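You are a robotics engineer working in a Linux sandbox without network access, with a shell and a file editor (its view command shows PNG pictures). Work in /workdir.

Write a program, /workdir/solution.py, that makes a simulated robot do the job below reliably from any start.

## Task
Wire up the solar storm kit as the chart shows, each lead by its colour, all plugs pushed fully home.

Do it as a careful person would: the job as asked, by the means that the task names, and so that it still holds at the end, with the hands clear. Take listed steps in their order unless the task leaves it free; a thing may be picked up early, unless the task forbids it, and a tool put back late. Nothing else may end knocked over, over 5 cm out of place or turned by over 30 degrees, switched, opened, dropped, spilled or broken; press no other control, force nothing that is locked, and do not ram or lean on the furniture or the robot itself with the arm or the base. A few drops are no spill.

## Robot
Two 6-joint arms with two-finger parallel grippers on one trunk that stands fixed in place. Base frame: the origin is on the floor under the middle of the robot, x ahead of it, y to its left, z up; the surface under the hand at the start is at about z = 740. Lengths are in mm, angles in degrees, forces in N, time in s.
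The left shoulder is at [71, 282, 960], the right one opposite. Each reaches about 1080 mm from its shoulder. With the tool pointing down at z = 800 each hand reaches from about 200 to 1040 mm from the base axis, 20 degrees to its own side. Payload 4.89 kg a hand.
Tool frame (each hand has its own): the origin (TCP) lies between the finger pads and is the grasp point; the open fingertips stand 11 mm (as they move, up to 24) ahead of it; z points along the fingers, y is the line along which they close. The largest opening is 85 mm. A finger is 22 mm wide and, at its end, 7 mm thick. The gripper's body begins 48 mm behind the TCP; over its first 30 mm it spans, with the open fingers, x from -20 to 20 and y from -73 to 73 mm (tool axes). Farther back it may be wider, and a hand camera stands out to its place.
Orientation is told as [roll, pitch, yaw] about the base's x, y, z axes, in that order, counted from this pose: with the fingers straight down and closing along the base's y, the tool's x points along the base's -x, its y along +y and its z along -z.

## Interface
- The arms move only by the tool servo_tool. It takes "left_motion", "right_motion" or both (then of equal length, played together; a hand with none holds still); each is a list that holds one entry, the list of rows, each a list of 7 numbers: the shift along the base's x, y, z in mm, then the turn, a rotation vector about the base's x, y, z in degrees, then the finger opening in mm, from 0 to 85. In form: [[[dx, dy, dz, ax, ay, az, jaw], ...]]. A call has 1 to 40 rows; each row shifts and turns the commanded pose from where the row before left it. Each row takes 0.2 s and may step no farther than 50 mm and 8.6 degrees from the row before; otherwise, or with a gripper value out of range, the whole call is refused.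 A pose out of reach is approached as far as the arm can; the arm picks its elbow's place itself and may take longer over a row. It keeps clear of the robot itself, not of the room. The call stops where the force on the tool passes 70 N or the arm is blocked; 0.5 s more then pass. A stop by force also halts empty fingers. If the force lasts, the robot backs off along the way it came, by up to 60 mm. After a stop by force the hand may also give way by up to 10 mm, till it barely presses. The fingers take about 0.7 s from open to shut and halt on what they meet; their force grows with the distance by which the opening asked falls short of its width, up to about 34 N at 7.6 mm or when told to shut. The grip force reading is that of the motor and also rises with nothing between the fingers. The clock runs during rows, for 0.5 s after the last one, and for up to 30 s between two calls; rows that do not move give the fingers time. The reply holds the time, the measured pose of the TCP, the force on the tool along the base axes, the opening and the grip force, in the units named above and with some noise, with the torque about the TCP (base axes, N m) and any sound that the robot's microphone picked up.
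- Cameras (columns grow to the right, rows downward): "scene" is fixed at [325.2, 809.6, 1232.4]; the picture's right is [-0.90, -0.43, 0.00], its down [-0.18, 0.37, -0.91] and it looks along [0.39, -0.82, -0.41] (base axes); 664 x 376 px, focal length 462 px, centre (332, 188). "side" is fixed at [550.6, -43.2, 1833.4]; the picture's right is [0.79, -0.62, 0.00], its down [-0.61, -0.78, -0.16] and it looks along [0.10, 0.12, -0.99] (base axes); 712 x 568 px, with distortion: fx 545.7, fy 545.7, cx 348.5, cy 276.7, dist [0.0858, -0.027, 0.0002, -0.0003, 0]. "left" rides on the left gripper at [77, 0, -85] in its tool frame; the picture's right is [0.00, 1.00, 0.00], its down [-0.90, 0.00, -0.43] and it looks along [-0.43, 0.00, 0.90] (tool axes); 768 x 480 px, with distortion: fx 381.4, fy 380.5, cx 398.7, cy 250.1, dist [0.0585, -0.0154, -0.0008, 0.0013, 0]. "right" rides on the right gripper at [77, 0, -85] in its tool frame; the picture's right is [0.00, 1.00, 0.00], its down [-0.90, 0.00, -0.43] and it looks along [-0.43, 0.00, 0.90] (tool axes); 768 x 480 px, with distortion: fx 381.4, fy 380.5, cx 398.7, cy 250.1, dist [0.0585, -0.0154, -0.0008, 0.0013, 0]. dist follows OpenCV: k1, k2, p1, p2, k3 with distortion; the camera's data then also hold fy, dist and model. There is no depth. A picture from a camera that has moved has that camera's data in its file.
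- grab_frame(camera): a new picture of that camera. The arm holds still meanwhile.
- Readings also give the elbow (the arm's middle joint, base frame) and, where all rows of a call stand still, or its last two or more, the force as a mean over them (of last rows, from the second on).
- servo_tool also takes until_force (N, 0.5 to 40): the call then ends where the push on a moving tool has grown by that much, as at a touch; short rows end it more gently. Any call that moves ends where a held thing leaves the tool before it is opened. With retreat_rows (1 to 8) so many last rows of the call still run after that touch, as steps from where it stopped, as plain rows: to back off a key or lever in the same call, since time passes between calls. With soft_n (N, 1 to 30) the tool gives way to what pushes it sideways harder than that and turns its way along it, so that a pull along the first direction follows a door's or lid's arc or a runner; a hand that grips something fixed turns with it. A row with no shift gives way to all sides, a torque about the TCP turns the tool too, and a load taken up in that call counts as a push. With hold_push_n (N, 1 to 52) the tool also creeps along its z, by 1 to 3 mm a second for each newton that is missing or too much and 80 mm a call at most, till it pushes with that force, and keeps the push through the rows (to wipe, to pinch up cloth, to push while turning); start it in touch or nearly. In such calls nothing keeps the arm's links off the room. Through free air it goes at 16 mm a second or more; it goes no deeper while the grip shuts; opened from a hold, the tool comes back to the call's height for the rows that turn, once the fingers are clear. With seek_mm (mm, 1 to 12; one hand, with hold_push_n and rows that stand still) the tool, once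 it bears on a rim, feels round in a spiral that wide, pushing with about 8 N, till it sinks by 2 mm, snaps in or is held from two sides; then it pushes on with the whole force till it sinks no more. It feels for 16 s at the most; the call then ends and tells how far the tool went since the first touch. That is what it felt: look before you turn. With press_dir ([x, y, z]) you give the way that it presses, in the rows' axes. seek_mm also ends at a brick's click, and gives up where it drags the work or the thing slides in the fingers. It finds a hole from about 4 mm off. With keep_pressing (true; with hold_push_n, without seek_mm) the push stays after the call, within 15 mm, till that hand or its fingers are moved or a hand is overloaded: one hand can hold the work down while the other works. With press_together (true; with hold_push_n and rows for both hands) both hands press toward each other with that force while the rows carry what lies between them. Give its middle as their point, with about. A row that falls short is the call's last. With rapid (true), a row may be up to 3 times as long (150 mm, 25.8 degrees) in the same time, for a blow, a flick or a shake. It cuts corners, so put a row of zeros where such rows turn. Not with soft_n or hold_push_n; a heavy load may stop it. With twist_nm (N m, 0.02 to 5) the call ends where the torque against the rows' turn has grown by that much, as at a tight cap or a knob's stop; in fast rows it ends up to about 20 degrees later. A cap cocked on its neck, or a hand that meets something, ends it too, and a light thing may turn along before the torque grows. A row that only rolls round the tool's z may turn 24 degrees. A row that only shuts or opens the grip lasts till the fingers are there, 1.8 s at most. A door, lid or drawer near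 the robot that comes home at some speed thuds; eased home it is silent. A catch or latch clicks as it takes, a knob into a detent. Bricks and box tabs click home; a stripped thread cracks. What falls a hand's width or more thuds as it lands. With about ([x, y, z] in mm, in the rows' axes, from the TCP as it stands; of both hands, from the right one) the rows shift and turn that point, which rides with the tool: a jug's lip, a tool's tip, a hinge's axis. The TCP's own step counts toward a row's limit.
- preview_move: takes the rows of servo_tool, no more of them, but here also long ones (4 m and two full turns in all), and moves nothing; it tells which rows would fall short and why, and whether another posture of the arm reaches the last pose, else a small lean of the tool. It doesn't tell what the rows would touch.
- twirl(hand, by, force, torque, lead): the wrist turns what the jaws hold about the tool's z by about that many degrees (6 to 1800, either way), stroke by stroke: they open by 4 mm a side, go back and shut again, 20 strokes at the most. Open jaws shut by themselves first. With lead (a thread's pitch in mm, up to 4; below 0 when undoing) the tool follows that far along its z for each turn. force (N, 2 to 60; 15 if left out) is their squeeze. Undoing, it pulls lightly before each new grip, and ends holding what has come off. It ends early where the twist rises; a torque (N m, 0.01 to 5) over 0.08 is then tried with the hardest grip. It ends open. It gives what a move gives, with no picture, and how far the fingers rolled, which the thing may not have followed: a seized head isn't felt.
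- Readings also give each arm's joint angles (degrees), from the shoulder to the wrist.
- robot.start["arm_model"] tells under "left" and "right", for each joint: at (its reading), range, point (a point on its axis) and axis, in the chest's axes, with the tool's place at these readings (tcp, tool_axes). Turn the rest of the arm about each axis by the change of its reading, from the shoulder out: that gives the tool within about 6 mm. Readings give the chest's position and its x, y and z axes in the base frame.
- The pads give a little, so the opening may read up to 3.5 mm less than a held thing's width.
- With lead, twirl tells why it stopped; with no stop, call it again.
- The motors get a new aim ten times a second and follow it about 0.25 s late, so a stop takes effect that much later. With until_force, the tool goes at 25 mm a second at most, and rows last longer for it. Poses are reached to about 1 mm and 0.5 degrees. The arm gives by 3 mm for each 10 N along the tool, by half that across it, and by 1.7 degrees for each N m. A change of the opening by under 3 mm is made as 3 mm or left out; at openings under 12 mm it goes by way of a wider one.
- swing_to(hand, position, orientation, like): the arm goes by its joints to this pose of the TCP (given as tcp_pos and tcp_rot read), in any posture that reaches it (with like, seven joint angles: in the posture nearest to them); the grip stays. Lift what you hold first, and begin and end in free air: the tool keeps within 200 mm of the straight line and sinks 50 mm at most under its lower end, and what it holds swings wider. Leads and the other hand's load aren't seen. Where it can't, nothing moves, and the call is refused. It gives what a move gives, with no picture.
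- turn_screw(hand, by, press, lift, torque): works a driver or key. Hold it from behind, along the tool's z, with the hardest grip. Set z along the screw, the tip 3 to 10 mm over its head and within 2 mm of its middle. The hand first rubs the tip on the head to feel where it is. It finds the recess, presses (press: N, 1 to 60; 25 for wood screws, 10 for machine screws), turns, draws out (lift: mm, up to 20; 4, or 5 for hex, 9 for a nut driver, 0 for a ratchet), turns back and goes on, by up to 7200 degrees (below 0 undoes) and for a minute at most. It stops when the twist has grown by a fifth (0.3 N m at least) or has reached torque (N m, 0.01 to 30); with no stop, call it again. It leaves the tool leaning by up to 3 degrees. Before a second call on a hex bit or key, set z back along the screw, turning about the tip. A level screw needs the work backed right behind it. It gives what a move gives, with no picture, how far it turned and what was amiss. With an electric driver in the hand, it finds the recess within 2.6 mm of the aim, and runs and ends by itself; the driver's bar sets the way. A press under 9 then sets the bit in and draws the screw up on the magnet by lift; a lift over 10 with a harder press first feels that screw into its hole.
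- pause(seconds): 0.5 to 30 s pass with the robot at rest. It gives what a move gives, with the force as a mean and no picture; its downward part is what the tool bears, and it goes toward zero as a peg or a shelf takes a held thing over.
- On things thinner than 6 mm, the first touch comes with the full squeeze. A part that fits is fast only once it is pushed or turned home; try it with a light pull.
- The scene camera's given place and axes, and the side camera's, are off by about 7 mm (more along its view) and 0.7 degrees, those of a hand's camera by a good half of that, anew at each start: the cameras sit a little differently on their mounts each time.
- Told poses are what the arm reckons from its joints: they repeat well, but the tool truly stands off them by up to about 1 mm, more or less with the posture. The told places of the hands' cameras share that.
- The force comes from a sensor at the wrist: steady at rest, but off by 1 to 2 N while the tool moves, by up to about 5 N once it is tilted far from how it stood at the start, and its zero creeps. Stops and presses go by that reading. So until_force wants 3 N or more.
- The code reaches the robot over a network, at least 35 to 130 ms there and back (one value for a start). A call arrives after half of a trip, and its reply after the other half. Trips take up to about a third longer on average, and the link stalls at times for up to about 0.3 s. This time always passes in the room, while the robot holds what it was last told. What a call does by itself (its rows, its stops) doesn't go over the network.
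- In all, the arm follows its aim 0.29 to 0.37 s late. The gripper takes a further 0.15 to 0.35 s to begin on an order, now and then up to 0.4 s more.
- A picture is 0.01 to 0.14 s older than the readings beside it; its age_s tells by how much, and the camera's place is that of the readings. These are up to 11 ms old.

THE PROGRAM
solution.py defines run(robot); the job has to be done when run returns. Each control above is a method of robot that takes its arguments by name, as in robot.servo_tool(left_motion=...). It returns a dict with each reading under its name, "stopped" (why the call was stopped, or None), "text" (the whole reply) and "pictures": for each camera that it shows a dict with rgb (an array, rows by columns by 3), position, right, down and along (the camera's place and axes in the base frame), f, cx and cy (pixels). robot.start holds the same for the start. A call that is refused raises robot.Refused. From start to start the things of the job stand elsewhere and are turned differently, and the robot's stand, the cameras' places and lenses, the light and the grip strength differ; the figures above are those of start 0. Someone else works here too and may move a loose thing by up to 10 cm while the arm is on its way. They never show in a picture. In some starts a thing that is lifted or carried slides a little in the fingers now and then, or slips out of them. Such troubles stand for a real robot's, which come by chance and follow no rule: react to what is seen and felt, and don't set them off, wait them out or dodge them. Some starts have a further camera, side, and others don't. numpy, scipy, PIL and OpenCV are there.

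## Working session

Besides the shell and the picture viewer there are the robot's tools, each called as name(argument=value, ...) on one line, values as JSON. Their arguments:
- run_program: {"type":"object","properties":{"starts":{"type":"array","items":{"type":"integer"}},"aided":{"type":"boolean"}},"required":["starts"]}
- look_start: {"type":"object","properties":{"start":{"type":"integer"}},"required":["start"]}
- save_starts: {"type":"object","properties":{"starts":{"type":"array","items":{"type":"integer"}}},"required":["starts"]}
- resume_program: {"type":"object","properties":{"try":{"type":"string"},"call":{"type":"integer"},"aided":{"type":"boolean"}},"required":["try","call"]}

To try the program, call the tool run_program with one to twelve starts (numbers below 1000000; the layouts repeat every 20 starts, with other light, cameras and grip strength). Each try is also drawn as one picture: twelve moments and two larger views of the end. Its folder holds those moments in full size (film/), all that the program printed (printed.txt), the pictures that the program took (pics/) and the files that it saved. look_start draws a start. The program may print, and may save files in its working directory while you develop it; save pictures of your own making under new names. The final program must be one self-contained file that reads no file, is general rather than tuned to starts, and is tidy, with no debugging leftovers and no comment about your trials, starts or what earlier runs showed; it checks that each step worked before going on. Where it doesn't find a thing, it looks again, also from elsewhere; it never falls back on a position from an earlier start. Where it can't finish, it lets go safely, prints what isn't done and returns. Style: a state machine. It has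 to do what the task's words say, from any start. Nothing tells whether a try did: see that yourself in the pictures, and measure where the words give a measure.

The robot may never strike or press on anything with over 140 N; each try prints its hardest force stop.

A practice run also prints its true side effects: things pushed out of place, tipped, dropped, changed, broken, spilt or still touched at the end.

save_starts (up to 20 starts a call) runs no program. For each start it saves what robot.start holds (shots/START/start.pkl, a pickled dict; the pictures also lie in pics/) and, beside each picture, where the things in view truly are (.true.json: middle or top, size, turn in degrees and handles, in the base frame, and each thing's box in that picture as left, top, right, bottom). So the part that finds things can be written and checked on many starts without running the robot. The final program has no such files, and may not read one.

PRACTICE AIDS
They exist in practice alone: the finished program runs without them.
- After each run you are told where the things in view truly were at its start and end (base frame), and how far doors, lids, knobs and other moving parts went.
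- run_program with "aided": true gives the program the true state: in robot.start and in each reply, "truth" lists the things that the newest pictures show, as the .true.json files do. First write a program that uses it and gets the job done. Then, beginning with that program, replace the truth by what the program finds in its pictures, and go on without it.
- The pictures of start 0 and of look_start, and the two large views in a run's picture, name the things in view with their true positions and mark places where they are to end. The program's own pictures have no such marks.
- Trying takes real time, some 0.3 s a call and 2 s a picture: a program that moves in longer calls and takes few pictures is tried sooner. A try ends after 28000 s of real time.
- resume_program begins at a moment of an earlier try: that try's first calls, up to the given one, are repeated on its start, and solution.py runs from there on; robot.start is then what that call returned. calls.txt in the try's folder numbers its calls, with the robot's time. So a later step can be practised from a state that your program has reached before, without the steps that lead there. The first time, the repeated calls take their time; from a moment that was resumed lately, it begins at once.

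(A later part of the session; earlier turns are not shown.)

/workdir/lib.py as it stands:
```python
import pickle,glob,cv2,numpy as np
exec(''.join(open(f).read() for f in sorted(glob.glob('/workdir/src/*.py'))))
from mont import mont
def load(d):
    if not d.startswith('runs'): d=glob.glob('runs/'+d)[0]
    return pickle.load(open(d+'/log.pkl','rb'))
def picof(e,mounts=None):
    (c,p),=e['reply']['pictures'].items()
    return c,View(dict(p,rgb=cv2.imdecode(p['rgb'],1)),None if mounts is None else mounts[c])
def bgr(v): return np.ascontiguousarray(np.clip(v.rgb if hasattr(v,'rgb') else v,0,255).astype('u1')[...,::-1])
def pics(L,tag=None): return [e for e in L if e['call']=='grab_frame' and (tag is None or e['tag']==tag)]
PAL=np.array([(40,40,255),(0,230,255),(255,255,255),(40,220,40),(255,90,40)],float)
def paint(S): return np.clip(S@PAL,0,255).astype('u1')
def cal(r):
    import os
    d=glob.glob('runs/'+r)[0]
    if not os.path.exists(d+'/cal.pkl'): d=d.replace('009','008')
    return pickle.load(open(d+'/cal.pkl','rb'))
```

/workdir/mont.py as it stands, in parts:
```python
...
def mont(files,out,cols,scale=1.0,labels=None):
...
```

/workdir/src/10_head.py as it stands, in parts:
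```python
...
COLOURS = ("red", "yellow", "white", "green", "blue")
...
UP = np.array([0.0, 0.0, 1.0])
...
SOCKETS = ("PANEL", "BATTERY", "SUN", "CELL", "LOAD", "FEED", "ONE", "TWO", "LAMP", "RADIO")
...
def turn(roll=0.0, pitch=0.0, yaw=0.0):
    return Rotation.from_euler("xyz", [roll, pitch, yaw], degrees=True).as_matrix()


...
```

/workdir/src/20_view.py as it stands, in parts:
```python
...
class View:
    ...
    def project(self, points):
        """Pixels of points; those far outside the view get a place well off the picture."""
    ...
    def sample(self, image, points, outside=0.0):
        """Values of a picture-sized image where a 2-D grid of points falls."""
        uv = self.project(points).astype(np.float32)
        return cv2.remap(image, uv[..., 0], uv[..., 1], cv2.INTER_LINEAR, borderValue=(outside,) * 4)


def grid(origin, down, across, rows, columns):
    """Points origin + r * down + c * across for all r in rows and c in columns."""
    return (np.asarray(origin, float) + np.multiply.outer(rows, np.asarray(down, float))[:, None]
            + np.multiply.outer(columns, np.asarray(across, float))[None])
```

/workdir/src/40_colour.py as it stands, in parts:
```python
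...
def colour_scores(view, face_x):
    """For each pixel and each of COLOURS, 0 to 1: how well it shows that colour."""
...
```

```bash
cd /workdir && cat exp2.py && echo ------- && cat exp3.py && cat mont.py show.py show2.py showc.py t3.py layouts.py
```

```text
CAM=np.array([77,0,-85.])
def run(robot):
    out=open('notes.txt','w')
    def note(*a): print(*a,file=out,flush=True)
    np.set_printoptions(suppress=True,linewidth=200,precision=1)
    A={s:Arm(robot,s) for s in('left','right')}
    a=A['left']; a.move([560,200,1050],tool_axes(0,-20),rest=1)
    c=find_controller(a.look())
    def park(a): a.move([c[0]-260,c[1]-80+a.sign*480,1000],tool_axes(0,0),step=50)
    def campose(cam,R): return np.array(cam)-R@CAM,R
    park(A['right'])
    V=[]
    for s,vs in dict(left=[(330,190,120,0,-38,-18),(190,175,160,0,-22,20),(110,200,95,0,-48,-15),(-20,190,130,10,-35,10)],right=[(-490,190,120,0,-38,18),(-350,175,160,0,-22,-20),(-260,200,95,0,-48,15),(-110,190,130,-10,-35,-8)]).items():
        a=A[s]; _TAG[0]='sock'
        for y,back,h,ro,pi,ya in vs:
            p,R=campose(c+[-back,y,h],tool_axes(ro,pi,ya))
            a.travel([([p[0]-40,p[1],940],R)]*int(a.pos[2]>980)+[(p,R)],rest=1); V.append((s,a.look()))
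        _TAG[0]='top'
        a.travel([(a.pos+[-40,0,80],a.axes),campose(c+[-190,-80+a.sign*200,390],tool_axes(0,15))],rest=1); a.look()
        park(a)
    so,m,n=measure_sockets(V,c+np.c_[np.zeros(10),SOCKET_SPACING,np.full(10,SOCKET_HEIGHT)])
    _pickle.dump((so,m),open('cal.pkl','wb')); note(n,so[3],m)
    for s in A: A[s].mount=m[s]
    def truth(col):
        return sorted([(np.array(t['centre']),wrap(t['yaw']+90),t['tilt']) for t in robot.truth if t['name']==col+' plug'],key=lambda t:-t[0][1])
    pairs=dict(blue=(7,9),green=(4,5),white=(6,8),yellow=(0,2),red=(1,3))
    T=-18
    def do(a,col,k,pl):
        P,yaw,tilt=pl
        note(col,SOCKETS[k],'from',P-so[3]*[1,1,0],yaw,tilt)
        if abs(yaw)>110: note('SKIP'); return
        f=turn(0,0,yaw)[:,0]; R=tool_axes(0,T,yaw)
        g=np.array([P[0],P[1],max(P[2],746.5)+21.7])-f*(3+21.7*np.tan(np.radians(-T)))
        _TAG[0]='nadir '+col
        cam=np.array([min(P[0]-25,so[3,0]-125),P[1],TABLE_Z+215]); p,Rn=campose(cam,tool_axes(0,8,0))
        a.travel([([a.pos[0],a.pos[1],max(a.pos[2],870)],a.axes),(p,Rn)],jaw=28,rest=1); a.look()
        _TAG[0]='lat '+col
        a.move(g+[0,0,70]-20*f+70*np.cross(UP,f)*np.sign(-yaw+0.1),R,rest=1); a.look()
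        _TAG[0]='hover '+col
        a.move(g+[0,0,45],R,rest=1); a.look()
        ok=a.move(g,step=5,until_force=5); 
        _TAG[0]='low '+col
        if not ok: note('  blocked at',a.pos-g); a.look()
        a.move(a.pos,jaw=0); note('  grip',a.read('opening'),a.read('grip_force'),a.read('contact_force'))
        off=np.array([3+21.7*np.tan(np.radians(-T)),0,-21.7])
        R=tool_axes(0,T,0); seat=so[k]-[14,0,0]-off
        _TAG[0]='held '+col
        a.travel([(a.pos+[0,0,65],a.axes),(seat+[-80,0,30],R),(seat+[-75,0,0],R)],step=30,rest=1); a.look()
        note('  held',a.read('opening'),a.read('contact_force'),[t for t in truth(col) if abs(t[0][2]-785)<12 and t[0][0]<so[k,0]-50],a.measured()[0]+off)
        _TAG[0]='push '+col
        a.move(seat+[-13,0,0],step=25)
        a.move(seat+[8,0,0],step=1,until_force=24); note('  push',a.measured()[0]-seat,a.read('contact_force'),a.heard('snap'),bool(a.reply['stopped']))
        if not a.heard('snap'):
            a.servo([[0]*7]*5,hold_push_n=26,seek_mm=4,press_dir=[1,0,0]);  note('  seek',a.measured()[0]-seat,a.read('contact_force'),a.heard('snap'),a.reply['stopped'])
        a.move(a.pos,jaw=26)
        _TAG[0]='seated '+col
        a.move(a.pos+[-16,0,50],step=25,rest=1); a.look()
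        note('  now',[(t[0]-so[k],t[1],t[2]) for t in truth(col)])
    for col in ('blue','green','white','yellow','red'):
        a=A['left' if col in('yellow','red') else 'right']
        if col=='yellow': A['right'].move(A['right'].pos+[-50,0,80]); park(A['right'])
        P=truth(col); ks=pairs[col]
        # first end: the one that leaves the other plug on its own side and nearest
        gap=[so[ks[0],1]-P[1][0][1],P[0][0][1]-so[ks[1],1]]
        first=int(np.argmin([abs(g-200) for g in gap])); note('gap',np.array(gap),first)
        do(a,col,ks[first],P[first])
        P=sorted(truth(col),key=lambda t:-np.linalg.norm(t[0]-so[ks[first]]))
        do(a,col,ks[1-first],P[0])
        _TAG[0]='top '+col
        a.travel([(a.pos+[-40,0,80],a.axes),campose([c[0]-190,so[list(ks),1].mean(),1130],tool_axes(0,15))],rest=1); a.look()
    note('end',robot.truth and a.reply['clock'])
-------

CAM=np.array([77,0,-85.])
def run(robot):
    out=open('notes.txt','w')
    def note(*a): print(*a,file=out,flush=True)
    np.set_printoptions(suppress=True,linewidth=200,precision=1)
    A={s:Arm(robot,s) for s in('left','right')}
    def campose(cam,R): return np.array(cam)-R@CAM,R
    a=A['left']; a.move([560,200,1050],tool_axes(0,-20),rest=1)
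    c=find_controller(a.look())
    c=min([np.array(q) for q in [(808.1,110,740),(859.3,59.1,740),(810.3,160.4,740),(665,160,740),(760,160,740),(715,55,740)]],key=lambda q:np.linalg.norm(q-c)); note(c)
    def park(a): a.move([c[0]-260,c[1]-80+a.sign*440,1000],tool_axes(0,0),step=50)
    def top(a,y,tag):
        _TAG[0]='top '+tag
        a.travel([([a.pos[0],a.pos[1],max(900,a.pos[2])],a.axes),campose([c[0]-230,c[1]+y,1130],tool_axes(0,20))],jaw=28,rest=1); a.look()
    def truth(col):
        return sorted([(np.array(t['centre']),wrap(t['yaw']+90),t['tilt']) for t in robot.truth if t['name']==col+' plug'],key=lambda t:-t[0][1])
    def rel(col): return [(int(c[0]-p[0]),int(p[1]-c[1]),int(p[2]-740),y,t) for p,y,t in truth(col)]
    T=-18
    def gp(P,yaw):
        f=turn(0,0,yaw)[:,0]
        return np.array([P[0],P[1],max(P[2],746.5)+21.7])-f*(3+21.7*np.tan(np.radians(-T))),tool_axes(0,T,yaw)
    def pick(a,pl):
        g,R=gp(pl[0],pl[1])
        a.travel([(g+[0,0,90],R),(g+[0,0,20],R)],jaw=28,step=50); a.move(g,step=5,until_force=5); a.move(a.pos,jaw=0); note(' grip',a.read('opening'))
    def push(a,col,i,d,lift):
        pl=truth(col)[i]; note('push',col,i,rel(col))
        if c[0]-pl[0][0]>d-10: return
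        pick(a,pl)
        g,R=gp([c[0]-d,pl[0][1],746.5],0)
        a.travel([(a.pos+[0,0,lift],a.axes),(g+[0,0,lift],R),(g+[0,0,1],R)],step=25,rest=1); a.move(a.pos,jaw=26)
    def apex(a,col,d):
        P=truth(col); note('apex',col,rel(col))
        yaw=np.mean([p[1] for p in P]); f=turn(0,0,yaw)[:,0]
        lead=[t for t in robot.truth if t['name']==col+' lead'][0]
        m=(P[0][0]+P[1][0])/2; g=m-f*190; g[2]=765.6
        R=tool_axes(0,0,yaw-90*np.sign(yaw+.1))
        a.travel([(g+[0,0,120],R),(g+[0,0,20],R)],jaw=34,step=50); a.move(g,step=5,until_force=5); 
        _TAG[0]='low'; a.look()
        a.move(a.pos,jaw=0); note(' grip',a.read('opening'),a.read('contact_force'))
        R=tool_axes(0,0,-90*np.sign(yaw+.1))
        t=np.array([c[0]-d-190,g[1],g[2]+6])
        a.travel([(a.pos+[0,0,6],a.axes),(t,R)],step=20,rest=1); note(' short',a.measured()[0]-t,a.read('contact_force')); a.move(a.pos,jaw=30)
    park(A['right']); a=A['left']
    top(a,120,'start')
    push(a,'red',0,175,20); top(a,120,'red0')
    push(a,'red',1,175,20); top(a,120,'red1')
    apex(a,'yellow',225); top(a,60,'apex yellow'); note(rel('yellow'),rel('white'),rel('red'))
    park(a); a=A['right']
    top(a,-170,'start')
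    push(a,'white',1,230,20); top(a,-170,'white1'); note(rel('white'))
    push(a,'green',1,200,8); top(a,-170,'green1'); note(rel('green'))
    apex(a,'blue',225); top(a,-170,'apex blue'); note(rel('blue'),rel('green'))
    note('end',a.reply['clock'])
import sys,cv2,numpy as np,os
def mont(files,out,cols,scale=1.0,labels=None):
    ims=[]
    for i,f in enumerate(files):
        im=cv2.imread(f) if isinstance(f,str) else f
        if im is None: continue
        if scale!=1: im=cv2.resize(im,None,fx=scale,fy=scale,interpolation=cv2.INTER_AREA if scale<1 else cv2.INTER_CUBIC)
        im=im.copy()
        cv2.putText(im,str(labels[i]) if labels else (f[-28:] if isinstance(f,str) else str(i)),(3,14),0,0.5,(255,255,0),1)
        ims.append(im)
    h=max(i.shape[0] for i in ims); w=max(i.shape[1] for i in ims)
    rows=(len(ims)+cols-1)//cols
    M=np.zeros((rows*h,cols*w,3),np.uint8)
    for k,im in enumerate(ims):
        M[k//cols*h:k//cols*h+im.shape[0],k%cols*w:k%cols*w+im.shape[1]]=im
    cv2.imwrite(out,M)
if __name__=='__main__':
    mont(sys.argv[4:],sys.argv[1],int(sys.argv[2]),float(sys.argv[3]))
from lib import *
import sys
L=load(sys.argv[1]); pre=sys.argv[2].split(',')
P=[e for e in pics(L) if any(e['tag'].startswith(p) for p in pre)]
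mont([bgr(picof(e)[1]) for e in P],'v/a.png',int(sys.argv[3]),float(sys.argv[4]),[e['tag'] for e in P])
from lib import *
import sys
ims=[];lab=[]
for r in sys.argv[1].split(','):
    L=load(r); pre=sys.argv[2].split(',')
    for e in pics(L):
        if any(e['tag'].startswith(p) for p in pre):
            im=bgr(picof(e)[1]); ims.append(im[:int(sys.argv[5])] if len(sys.argv)>5 else im); lab.append(r[-7:]+' '+e['tag'])
mont(ims,'v/a.png',int(sys.argv[3]),float(sys.argv[4]),lab)
from lib import *
import sys
ims=[];lab=[]
for spec in sys.argv[1:]:
    r,tag,i=spec.split(':'); L=load(r); so,m=cal(r)[:2]
    e=pics(L,tag)[int(i)]
    v=picof(e,m)[1]; S=colour_scores(v,so[3,0])
    ims.append(np.vstack([bgr(v)[:350],paint(S)[:350]])); lab.append(spec)
mont(ims,'v/a.png',3,0.86,lab)
from lib import *
import sys,time
ims=[];lab=[];E=[]
specs=[(r[5:],'top') for r in sorted(glob.glob('runs/008*'))]+[(r[5:],'top ') for r in sorted(glob.glob('runs/009*')) if r[-2:]!='t6']
for r,tag in specs:
    L=load(r); so,m=cal(r)[:2]
    for e in [e for e in pics(L) if (e['tag']=='top' if tag=='top' else e['tag'] in('top apex yellow','top apex blue','top white1'))]:
        v=picof(e,m)[1]; t=time.time(); S=Sight(v,so); im=bgr(v)
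        for col in COLOURS:
            P=S.loose_plugs(col)
            T=[t_ for t_ in e['reply']['truth'] if t_['name']==col+' plug']
            for p in P:
                t_=min(T,key=lambda q:gap(q['centre'],p.pos)) if T else None
                if t_ is None or gap(t_['centre'],p.pos)>10: print('FALSE',r,e['tag'],col,p.match.round(2),v.project(p.pos).round())
                else: E.append((*((p.pos-t_['centre'])@turn(yaw=p.yaw))[:2],wrap(p.yaw-t_['yaw']-90),p.match))
                cv2.line(im,tuple(v.project(p.at(-14)+6*UP).astype(int)),tuple(v.project(p.at(24)+6*UP).astype(int)),(0,0,0),1)
            for t_ in T:
                uv=v.project(t_['centre'])
                if 20<uv[0]<748 and 20<uv[1]<280 and not any(gap(t_['centre'],p.pos)<10 for p in P): print('MISS',r,e['tag'],col,uv.round())
            if len(P)>=2:
                ld=S.trace(col,P[:2])
                cv2.polylines(im,[v.project(ld.path).astype(np.int32)],False,(0,0,0),1)
                for c,i in ld.under: cv2.circle(im,tuple(v.project(ld.path[np.clip(i,0,len(ld.path)-1)]).astype(int)),8,tuple(PAL[COLOURS.index(c)]*.9),2)
        ims.append(im[:350]); lab.append(r+e['tag']); t=time.time()-t
E=np.array(E); print(t,len(E),E.mean(0),E.std(0),np.abs(E).max(0),np.sort(E[:,3])[:10])
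mont(ims[:15],'v/a.png',3,0.9,lab)
import json,glob,numpy as np,cv2,pickle
from mont import mont
COL=dict(red=(40,40,230),yellow=(0,200,230),white=(255,255,255),green=(40,170,40),blue=(230,90,40))
XY=[(808,110),(835,150),(816,152),(712,53),(665,160),(775,55),(760,160),(770,35),(720,100),(715,55),(715,70),(775,130),(760,115),(815,-38),(805,119),(859,59),(810,160),(805,12),(736,55),(715,12)]
def layout(s):
    T={}
    for f in glob.glob(f'shots/{s}/pics/*true.json'):
        d=json.load(open(f))
        for t in d['things']: T[(t['name'],tuple(t['centre']))]=t
    return list(T.values())
if __name__=='__main__':
  ims=[];out={}
  for s in range(20):
    T=layout(s)
    if s==0: print({t['name'] for t in T})
    X,Y=XY[s]
    im=np.full((290,520,3),110,np.uint8)
    def px(p): return (int(230-(p[1]-Y)*0.5),int(30+(X-p[0])*0.5))
    cv2.line(im,px((X,900)),px((X,-900)),(0,0,0),1); cv2.line(im,px((X-330,900)),px((X-330,-900)),(0,0,0),1)
    for y,col in zip([310,175,48,0,-48,-149,-195,-241,-350,-475],'yellow red yellow red green green white blue white blue'.split()):
        cv2.circle(im,px((X+10,Y+y)),4,COL[col],-1)
    out[s]={}
    for col in COL:
        P=[t for t in T if t['name']==col+' plug']
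        out[s][col]=[(t['centre'][0]-X,t['centre'][1]-Y,t['centre'][2],t['yaw']+90) for t in P]
        if len(P)!=2: print(s,col,len(P)); continue
        a,b=[np.array(t['centre'][:2]) for t in P]; yaw=np.radians(np.mean([t['yaw']+90 for t in P])); f=np.array([np.cos(yaw),np.sin(yaw)])
        m=(a+b)/2-f*140; r=(a-b)/2
        pts=[a]+[m+r*np.cos(t)-f*52*np.sin(t) for t in np.linspace(0,np.pi,12)]+[b]
        cv2.polylines(im,[np.array([px(p) for p in pts])],False,COL[col],2)
        for p in(a,b): cv2.line(im,px(p-f*14),px(p+f*14),COL[col],6)
    ims.append(im); print(s,X,Y,end=' | ')
  mont(ims,'v/a.png',4,1.0); pickle.dump(out,open('layouts.pkl','wb'))
```

View /workdir/start0/pics/000_side.png

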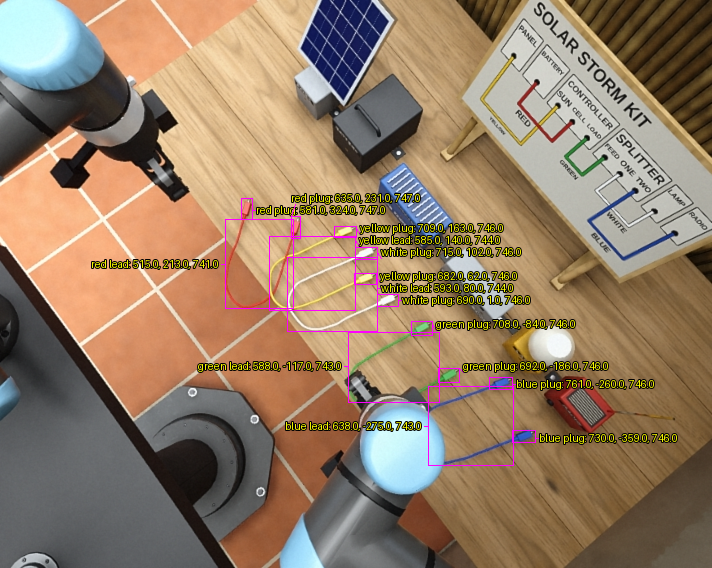

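```bash
cd /workdir && python layouts.py >/dev/null && cp v/a.png v/layouts.png && python - <<'E'
from lib import *
ims=[];lab=[]
for d in sorted(glob.glob('runs/006*')):
    L=load(d)
    for e in pics(L,'chart'):
        v=picof(e)[1]; ims.append(bgr(v)); lab.append(d[-7:])
print(len(ims), v.pos, v.axes.round(2))
mont(ims[:8],'v/a.png',4,0.6,lab)
E
```

```text
8 [ 481.2   -8.8 1069.6] [[-0.    1.   -0.  ]
 [ 0.12  0.    0.99]
 [ 0.99  0.   -0.12]]
```

View /workdir/v/layouts.png

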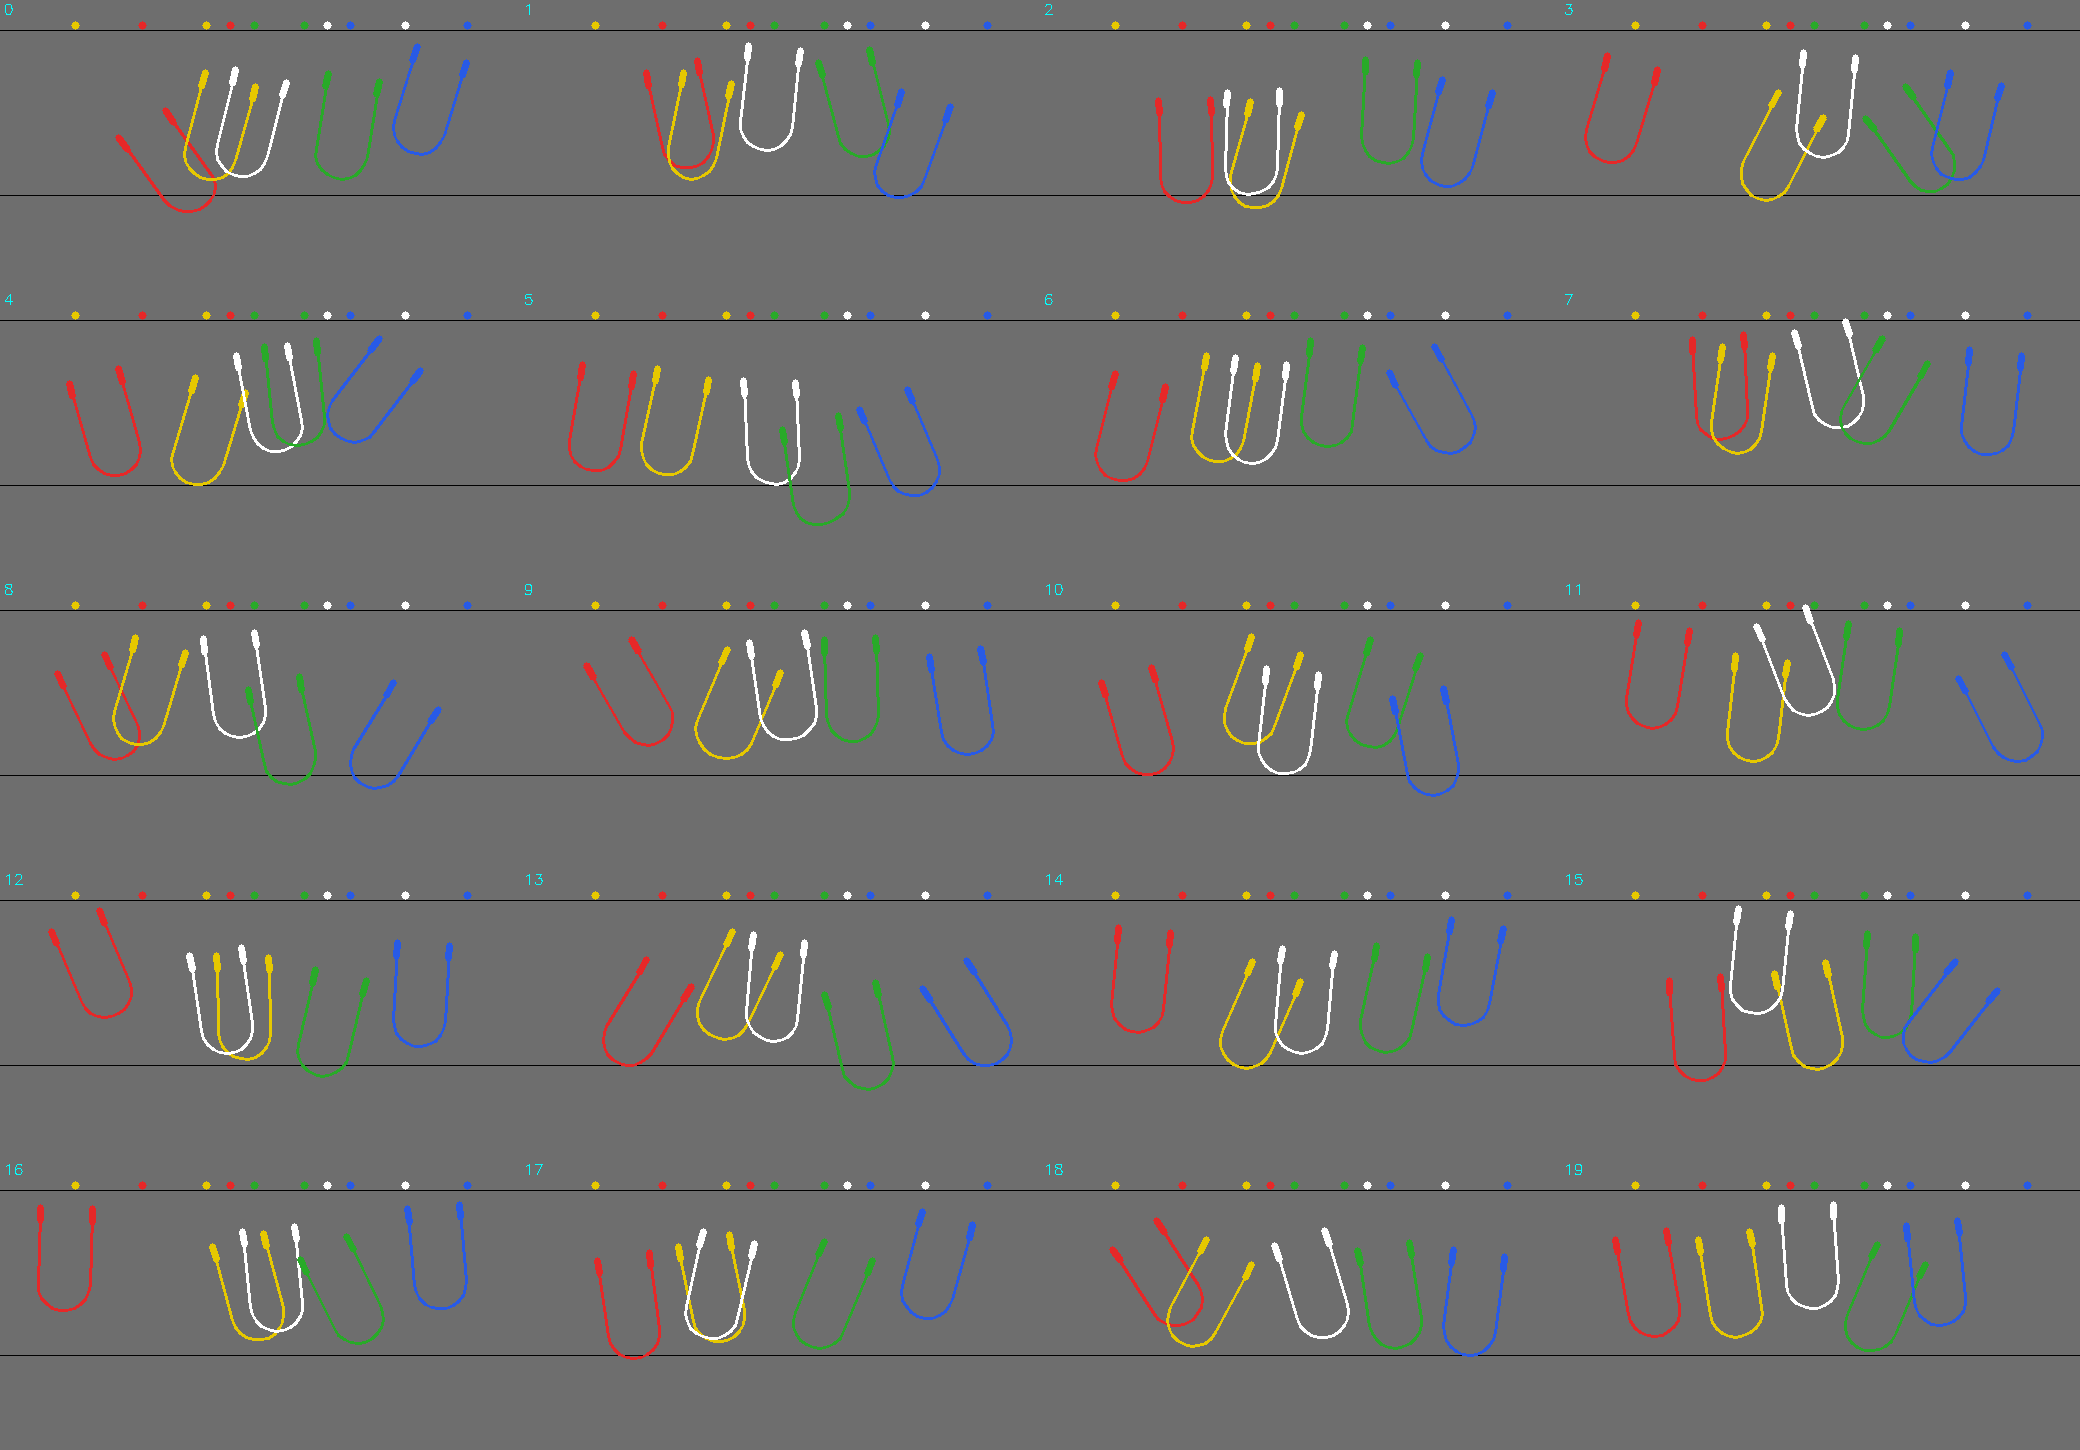

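View /workdir/v/a.png

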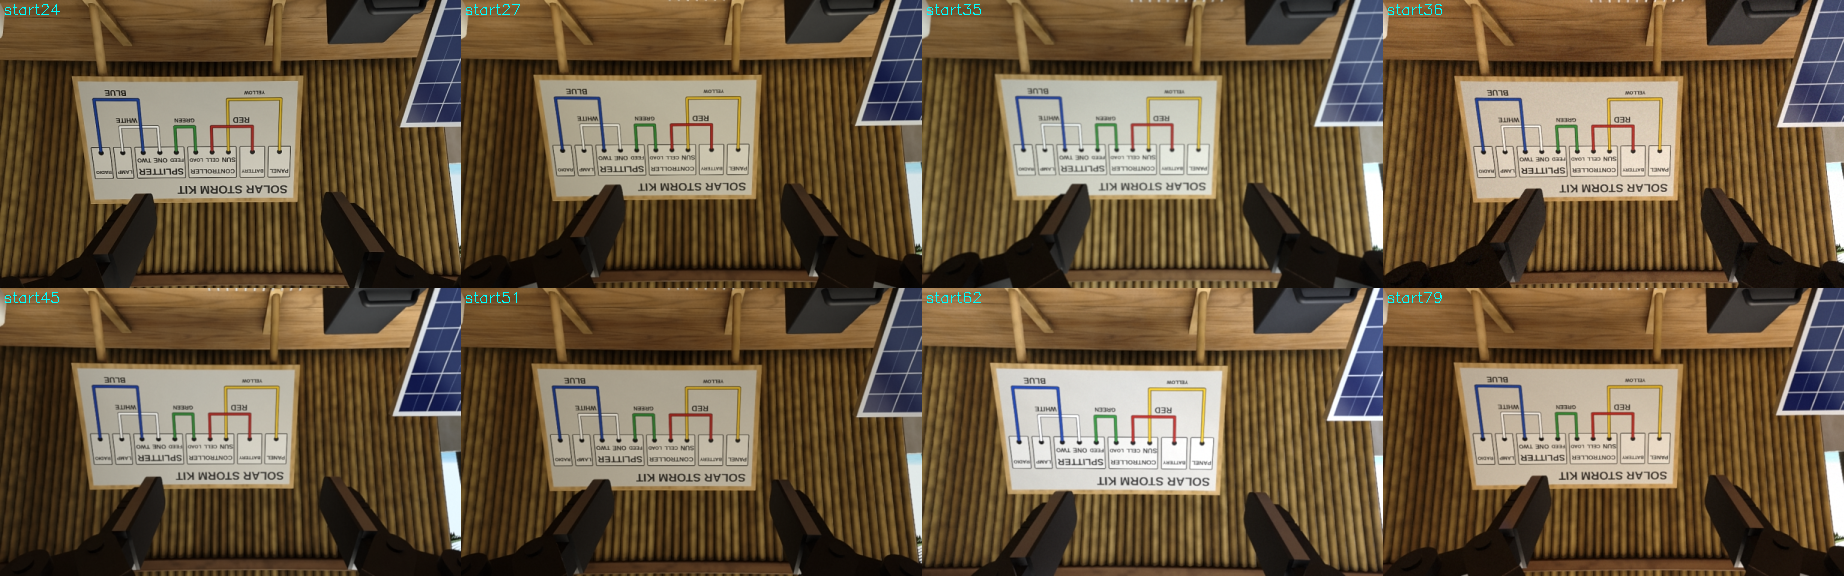

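```bash
cd /workdir && cat > src/35_chart.py <<'E'

# ---------------------------------------------------------------- the chart

def chart_board(view, controller):
    """The chart, upright and at 1 mm a pixel, with its paper made white; None if it isn't in view."""
    points = grid(controller + [250, 0, 0], UP, [0, 1, 0], np.arange(520.0, 100.0, -1), np.arange(300.0, -500.0, -1))
    flat = view.sample(view.rgb, points)
    pale = cv2.GaussianBlur(flat.min(-1), (0, 0), 1.5)
    labels, count = ndimage.label(ndimage.binary_opening(pale > 0.7 * np.percentile(pale, 92), np.ones((5, 5))))
    if count == 0:
        return None
    paper = labels == 1 + np.bincount(labels.ravel())[1:].argmax()
    outline = cv2.convexHull(np.argwhere(paper)[:, ::-1].astype(np.int32))
    board = cv2.erode(cv2.fillConvexPoly(np.zeros(paper.shape, np.uint8), outline, 1), np.ones((9, 9)))
    return np.where(board[..., None] > 0, flat / np.median(flat[paper], axis=0), 1).astype(np.float32)


def chart_terminals(board):
    """The row of ten black dots as (column, row), from left to right; None if there is none."""
    dark = cv2.GaussianBlur(1 - board.max(-1), (0, 0), 1.0)
    disc = cv2.getStructuringElement(cv2.MORPH_ELLIPSE, (7, 7))
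    solid = cv2.GaussianBlur(cv2.erode(dark, disc), (0, 0), 1.0)
    dots = np.argwhere((solid == ndimage.maximum_filter(solid, 15)) & (solid > 0.25))[:, ::-1]
    best, strength = None, 0.0
    for a, b in itertools.combinations(dots, 2):
        run, rise = b - a
        if abs(run) > 200 and abs(rise) < 0.1 * abs(run):
            row = dots[abs(dots[:, 1] - a[1] - (dots[:, 0] - a[0]) * rise / run) < 3]
            if len(row) == len(SOCKETS) and solid[row[:, 1], row[:, 0]].mean() > strength:
                best, strength = row[row[:, 0].argsort()], solid[row[:, 1], row[:, 0]].mean()
    return best


def line_colour(patch):
    """The colour of the line that runs down through a patch of the chart."""
    across = patch.mean(0)
    red, green, blue = ink = across[np.ptp(across, axis=1).argmax()]
    if np.ptp(ink) < 0.17:
        return "white"
    if blue > max(red, green):
        return "blue"
    if green > red:
        return "green"
    return "yellow" if green - blue > 0.45 * (red - blue) else "red"


def read_chart(view, controller):
    """For each colour its two sockets' indices, left one first; None unless all ten are read."""
    board = chart_board(view, controller)
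    dots = None if board is None else chart_terminals(board)
    if dots is None:
        return None
    read = [line_colour(board[row + 14:row + 30, max(column - 8, 0):column + 9]) for column, row in dots]
    wiring = {colour: tuple(k for k, seen in enumerate(read) if seen == colour) for colour in COLOURS}
    return wiring if all(len(pair) == 2 for pair in wiring.values()) else None
E
python - <<'E'
from lib import *
import time
ims=[];lab=[]
for d in sorted(glob.glob('runs/006*')):
    L=load(d); so,m=cal(d[5:])[:2]
    for e in pics(L,'chart'):
        v=picof(e)[1]; c=so[3]*[1,1,0]+[0,0,740]; t=time.time()
        b=chart_board(v,c); D=chart_terminals(b); print(d,read_chart(v,c),round(time.time()-t,2))
        im=bgr(b*200)
        if D is not None:
            print([round(float(np.ptp(b[r+14:r+30,c_-8:c_+9].mean(0),axis=1).max()),2) for c_,r in D])
            for p in D: cv2.circle(im,tuple(int(x) for x in p),9,(255,0,255),1); cv2.rectangle(im,(int(p[0]-8),int(p[1]+14)),(int(p[0]+8),int(p[1]+30)),(255,0,255),1)
        ims.append(im); lab.append(d[-7:])
mont(ims[:8],'v/a.png',3,0.8,lab)
E
```

```text
runs/006_start24 None 0.19
runs/006_start27 None 0.17
runs/006_start35 None 0.17
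runs/006_start36 None 0.18
runs/006_start45 None 0.18
runs/006_start51 None 0.17
runs/006_start62 None 0.18
runs/006_start79 None 0.18
```

View /workdir/v/a.png

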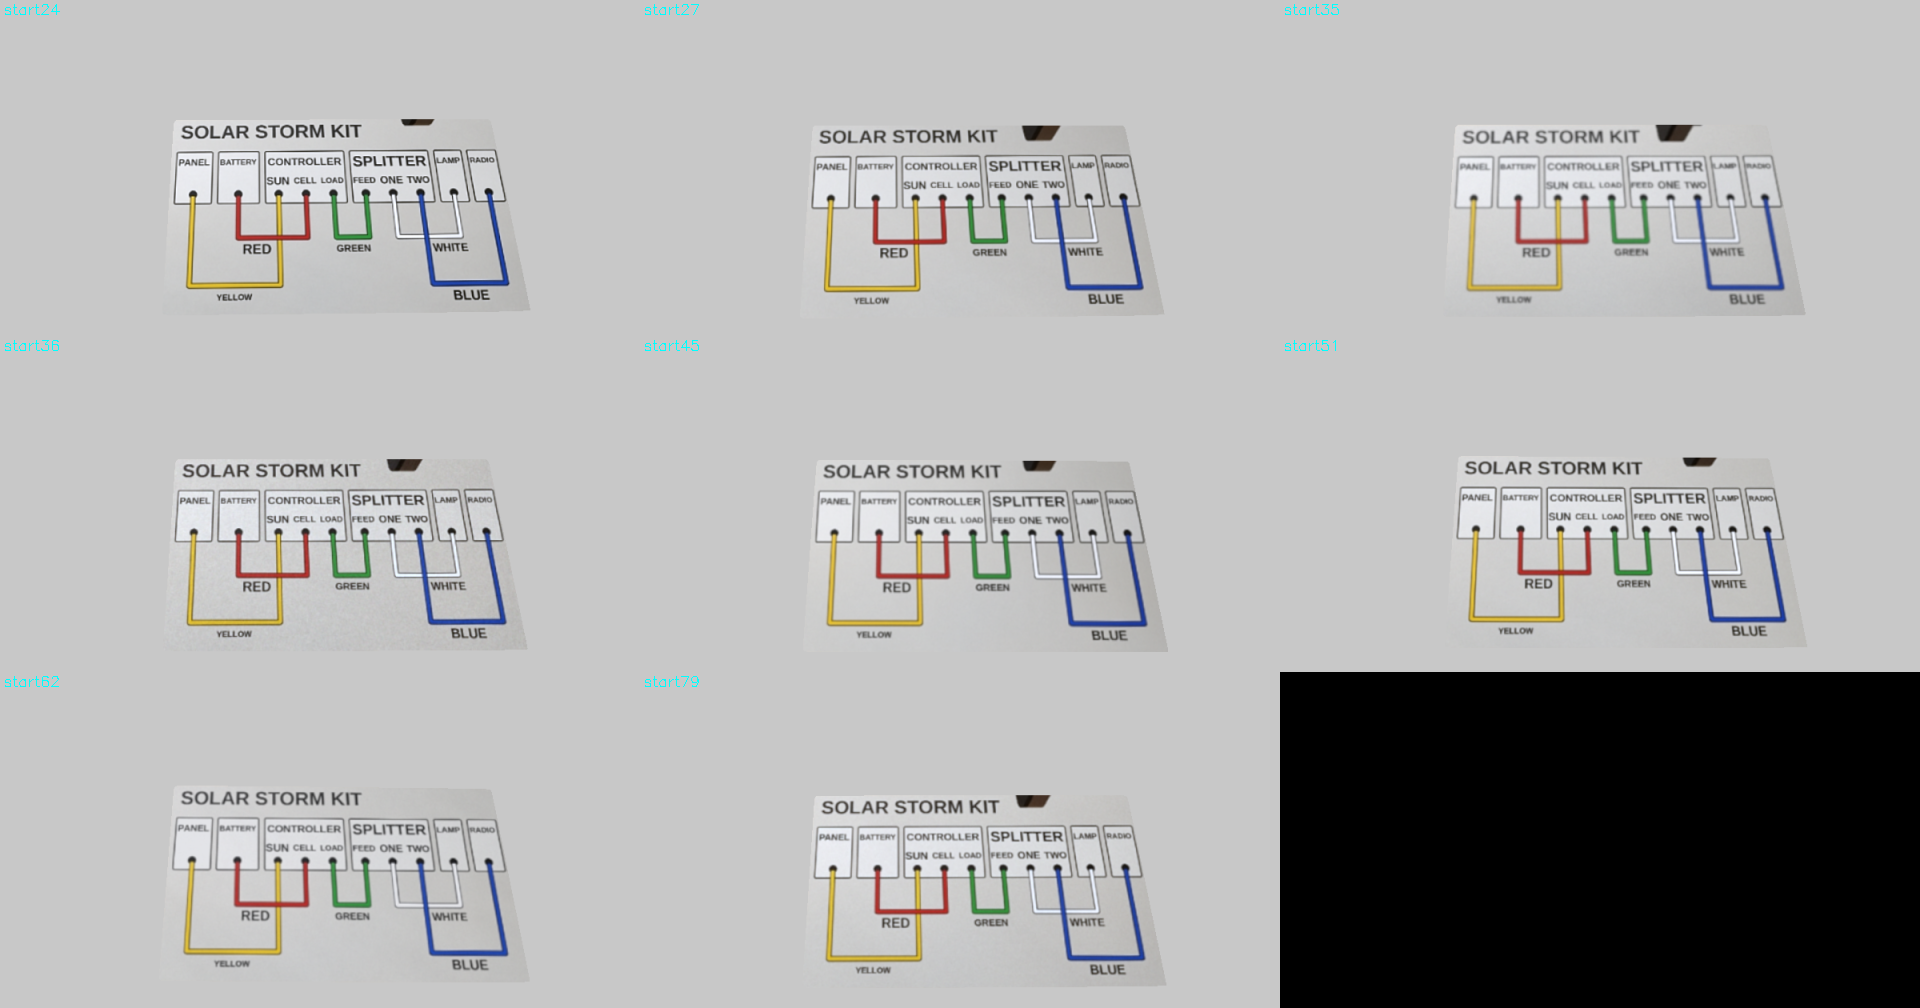

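```bash
cd /workdir && python - <<'E'
import re
s=open('src/35_chart.py').read()
s=s.replace("points = grid(controller + [250, 0, 0], UP, [0, 1, 0], np.arange(520.0, 100.0, -1), np.arange(300.0, -500.0, -1))",
"points = grid(controller + [170, 0, 0], turn(pitch=20) @ UP, [0, 1, 0], np.arange(480.0, 60.0, -1), np.arange(300.0, -500.0, -1))")
s=s.replace("""    dark = cv2.GaussianBlur(1 - board.max(-1), (0, 0), 1.0)
    disc = cv2.getStructuringElement(cv2.MORPH_ELLIPSE, (7, 7))
    solid = cv2.GaussianBlur(cv2.erode(dark, disc), (0, 0), 1.0)
""","""    solid = cv2.GaussianBlur(cv2.erode(1 - board.max(-1), np.ones((3, 3))), (0, 0), 1.8)
""")
open('src/35_chart.py','w').write(s)
E
python - <<'E'
from lib import *
import time
ims=[];lab=[]
for d in sorted(glob.glob('runs/006*')):
    L=load(d); so,m=cal(d[5:])[:2]
    for e in pics(L,'chart'):
        v=picof(e)[1]; c=so[3]*[1,1,0]+[0,0,740]; t=time.time()
        b=chart_board(v,c); D=chart_terminals(b); print(d,read_chart(v,c),round(time.time()-t,2))
        solid = cv2.GaussianBlur(cv2.erode(1 - b.max(-1), np.ones((3, 3))), (0, 0), 1.8)
        dots = np.argwhere((solid == ndimage.maximum_filter(solid, 15)) & (solid > 0.15))
        print(' '.join('%d:%.2f'%(p[0],solid[tuple(p)]) for p in sorted(dots,key=lambda p:-solid[tuple(p)])[:22]))
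        im=bgr(b*200)
        if D is not None:
            print([round(float(np.ptp(b[r+14:r+30,c_-8:c_+9].mean(0),axis=1).max()),2) for c_,r in D])
            for p in D: cv2.circle(im,tuple(int(x) for x in p),9,(255,0,255),1); cv2.rectangle(im,(int(p[0]-8),int(p[1]+14)),(int(p[0]+8),int(p[1]+30)),(255,0,255),1)
        ims.append(im); lab.append(d[-7:])
mont(ims[:4],'v/a.png',2,0.8,lab)
E
```

```text
runs/006_start24 {'red': (1, 3), 'yellow': (0, 2), 'white': (6, 8), 'green': (4, 5), 'blue': (7, 9)} 0.19
83:0.83 184:0.63 183:0.63 185:0.63 185:0.63 183:0.61 184:0.58 185:0.58 186:0.56 186:0.55 185:0.54 92:0.39 92:0.39 97:0.37 91:0.29 98:0.28 101:0.26 101:0.26 101:0.25 99:0.25 232:0.25 216:0.25
[0.82, 0.64, 0.84, 0.65, 0.44, 0.44, 0.09, 0.69, 0.09, 0.69]
runs/006_start27 {'red': (1, 3), 'yellow': (0, 2), 'white': (6, 8), 'green': (4, 5), 'blue': (7, 9)} 0.18
94:0.85 190:0.62 191:0.62 191:0.58 191:0.58 190:0.54 192:0.52 191:0.52 190:0.52 191:0.50 192:0.46 101:0.45 100:0.42 105:0.34 106:0.29 99:0.28 99:0.28 206:0.28 235:0.27 239:0.26 247:0.26 214:0.26
[0.83, 0.63, 0.78, 0.64, 0.42, 0.42, 0.1, 0.64, 0.09, 0.62]
runs/006_start35 {'red': (1, 3), 'yellow': (0, 2), 'white': (6, 8), 'green': (4, 5), 'blue': (7, 9)} 0.18
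97:0.84 191:0.51 192:0.49 192:0.48 191:0.48 192:0.45 192:0.42 190:0.41 191:0.39 191:0.38 192:0.37 102:0.34 103:0.34 314:0.30 105:0.29 260:0.28 314:0.26 246:0.26 247:0.26 233:0.26 247:0.26 260:0.25
[0.69, 0.54, 0.73, 0.55, 0.36, 0.37, 0.08, 0.58, 0.07, 0.57]
runs/006_start36 {'red': (1, 3), 'yellow': (0, 2), 'white': (6, 8), 'green': (4, 5), 'blue': (7, 9)} 0.17
92:0.84 188:0.59 188:0.58 188:0.58 189:0.56 188:0.53 189:0.53 189:0.51 187:0.50 189:0.50 189:0.46 98:0.41 98:0.39 102:0.31 103:0.30 245:0.25 202:0.25 245:0.25 214:0.24 233:0.24 208:0.24 102:0.23
[0.78, 0.6, 0.75, 0.62, 0.41, 0.4, 0.13, 0.65, 0.11, 0.64]
runs/006_start45 {'red': (1, 3), 'yellow': (0, 2), 'white': (6, 8), 'green': (4, 5), 'blue': (7, 9)} 0.17
93:0.85 190:0.60 190:0.57 190:0.57 190:0.55 190:0.53 190:0.51 190:0.49 190:0.47 190:0.45 100:0.42 189:0.41 100:0.40 104:0.36 105:0.30 204:0.28 260:0.28 224:0.28 98:0.28 246:0.28 260:0.27 314:0.27
[0.78, 0.6, 0.81, 0.62, 0.4, 0.4, 0.08, 0.6, 0.07, 0.59]
runs/006_start51 {'red': (1, 3), 'yellow': (0, 2), 'white': (6, 8), 'green': (4, 5), 'blue': (7, 9)} 0.17
89:0.85 89:0.72 186:0.61 186:0.60 186:0.59 186:0.58 185:0.55 185:0.53 185:0.53 185:0.52 185:0.49 185:0.48 95:0.40 95:0.40 99:0.36 93:0.31 100:0.30 92:0.28 229:0.27 234:0.27 199:0.26 207:0.25
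[0.79, 0.61, 0.84, 0.65, 0.42, 0.43, 0.1, 0.65, 0.09, 0.64]
runs/006_start62 {'red': (1, 3), 'yellow': (0, 2), 'white': (6, 8), 'green': (4, 5), 'blue': (7, 9)} 0.16
180:0.57 181:0.56 179:0.55 180:0.54 180:0.51 179:0.51 179:0.49 178:0.48 178:0.45 178:0.45 86:0.40 86:0.38 91:0.34 85:0.31 91:0.30 88:0.27 199:0.27 251:0.27 223:0.26 91:0.26 204:0.26 237:0.26
[0.76, 0.59, 0.79, 0.62, 0.41, 0.41, 0.03, 0.64, 0.03, 0.62]
runs/006_start79 {'red': (1, 3), 'yellow': (0, 2), 'white': (6, 8), 'green': (4, 5), 'blue': (7, 9)} 0.17
91:0.83 91:0.65 189:0.59 188:0.57 189:0.57 189:0.55 189:0.52 189:0.48 188:0.48 188:0.47 190:0.47 189:0.43 99:0.42 98:0.38 103:0.35 96:0.28 312:0.28 104:0.28 222:0.27 203:0.26 237:0.26 245:0.26
[0.77, 0.64, 0.78, 0.65, 0.42, 0.41, 0.12, 0.62, 0.1, 0.61]
```

View /workdir/v/a.png

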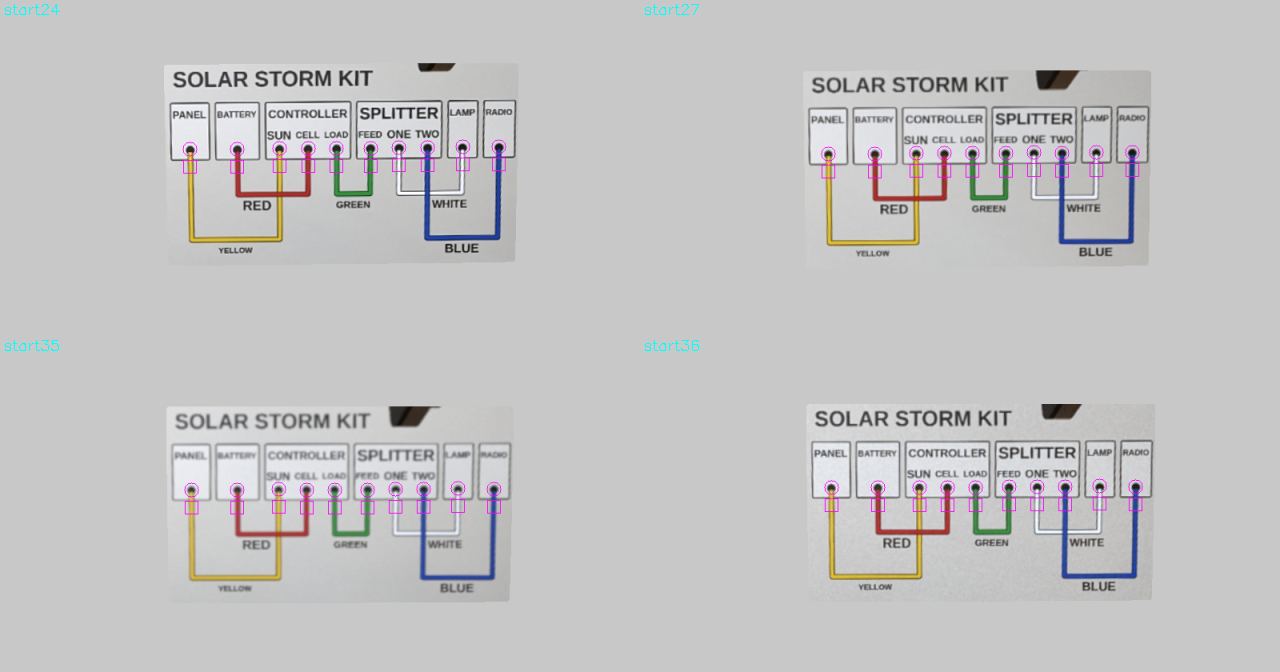

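```bash
cd /workdir && sed -i 's/np.ptp(ink) < 0.17/np.ptp(ink) < 0.24/; s/(solid > 0.25)/(solid > 0.22)/' src/35_chart.py && python - <<'E'
from lib import *
ims=[];lab=[]
for r in ('008_start0','008_start15'):
    L=load(r); so,m=cal(r)[:2]
    for e in [e for e in pics(L) if e['tag'].startswith('seated')]:
        v=picof(e,m)[1]; k=np.abs(so[:,1]-v.pos[1]).argmin(); u=v.project(so[k]-[14,0,0]).astype(int)
        S=colour_scores(v,so[3,0]); w=np.s_[max(u[1]-130,0):u[1]+70,u[0]-95:u[0]+95]
        ims.append(np.vstack([bgr(v)[w],paint(S)[w]])); lab.append(SOCKETS[k])
mont(ims,'v/a.png',10,1.0,lab)
E
```

```text
(no output)
```

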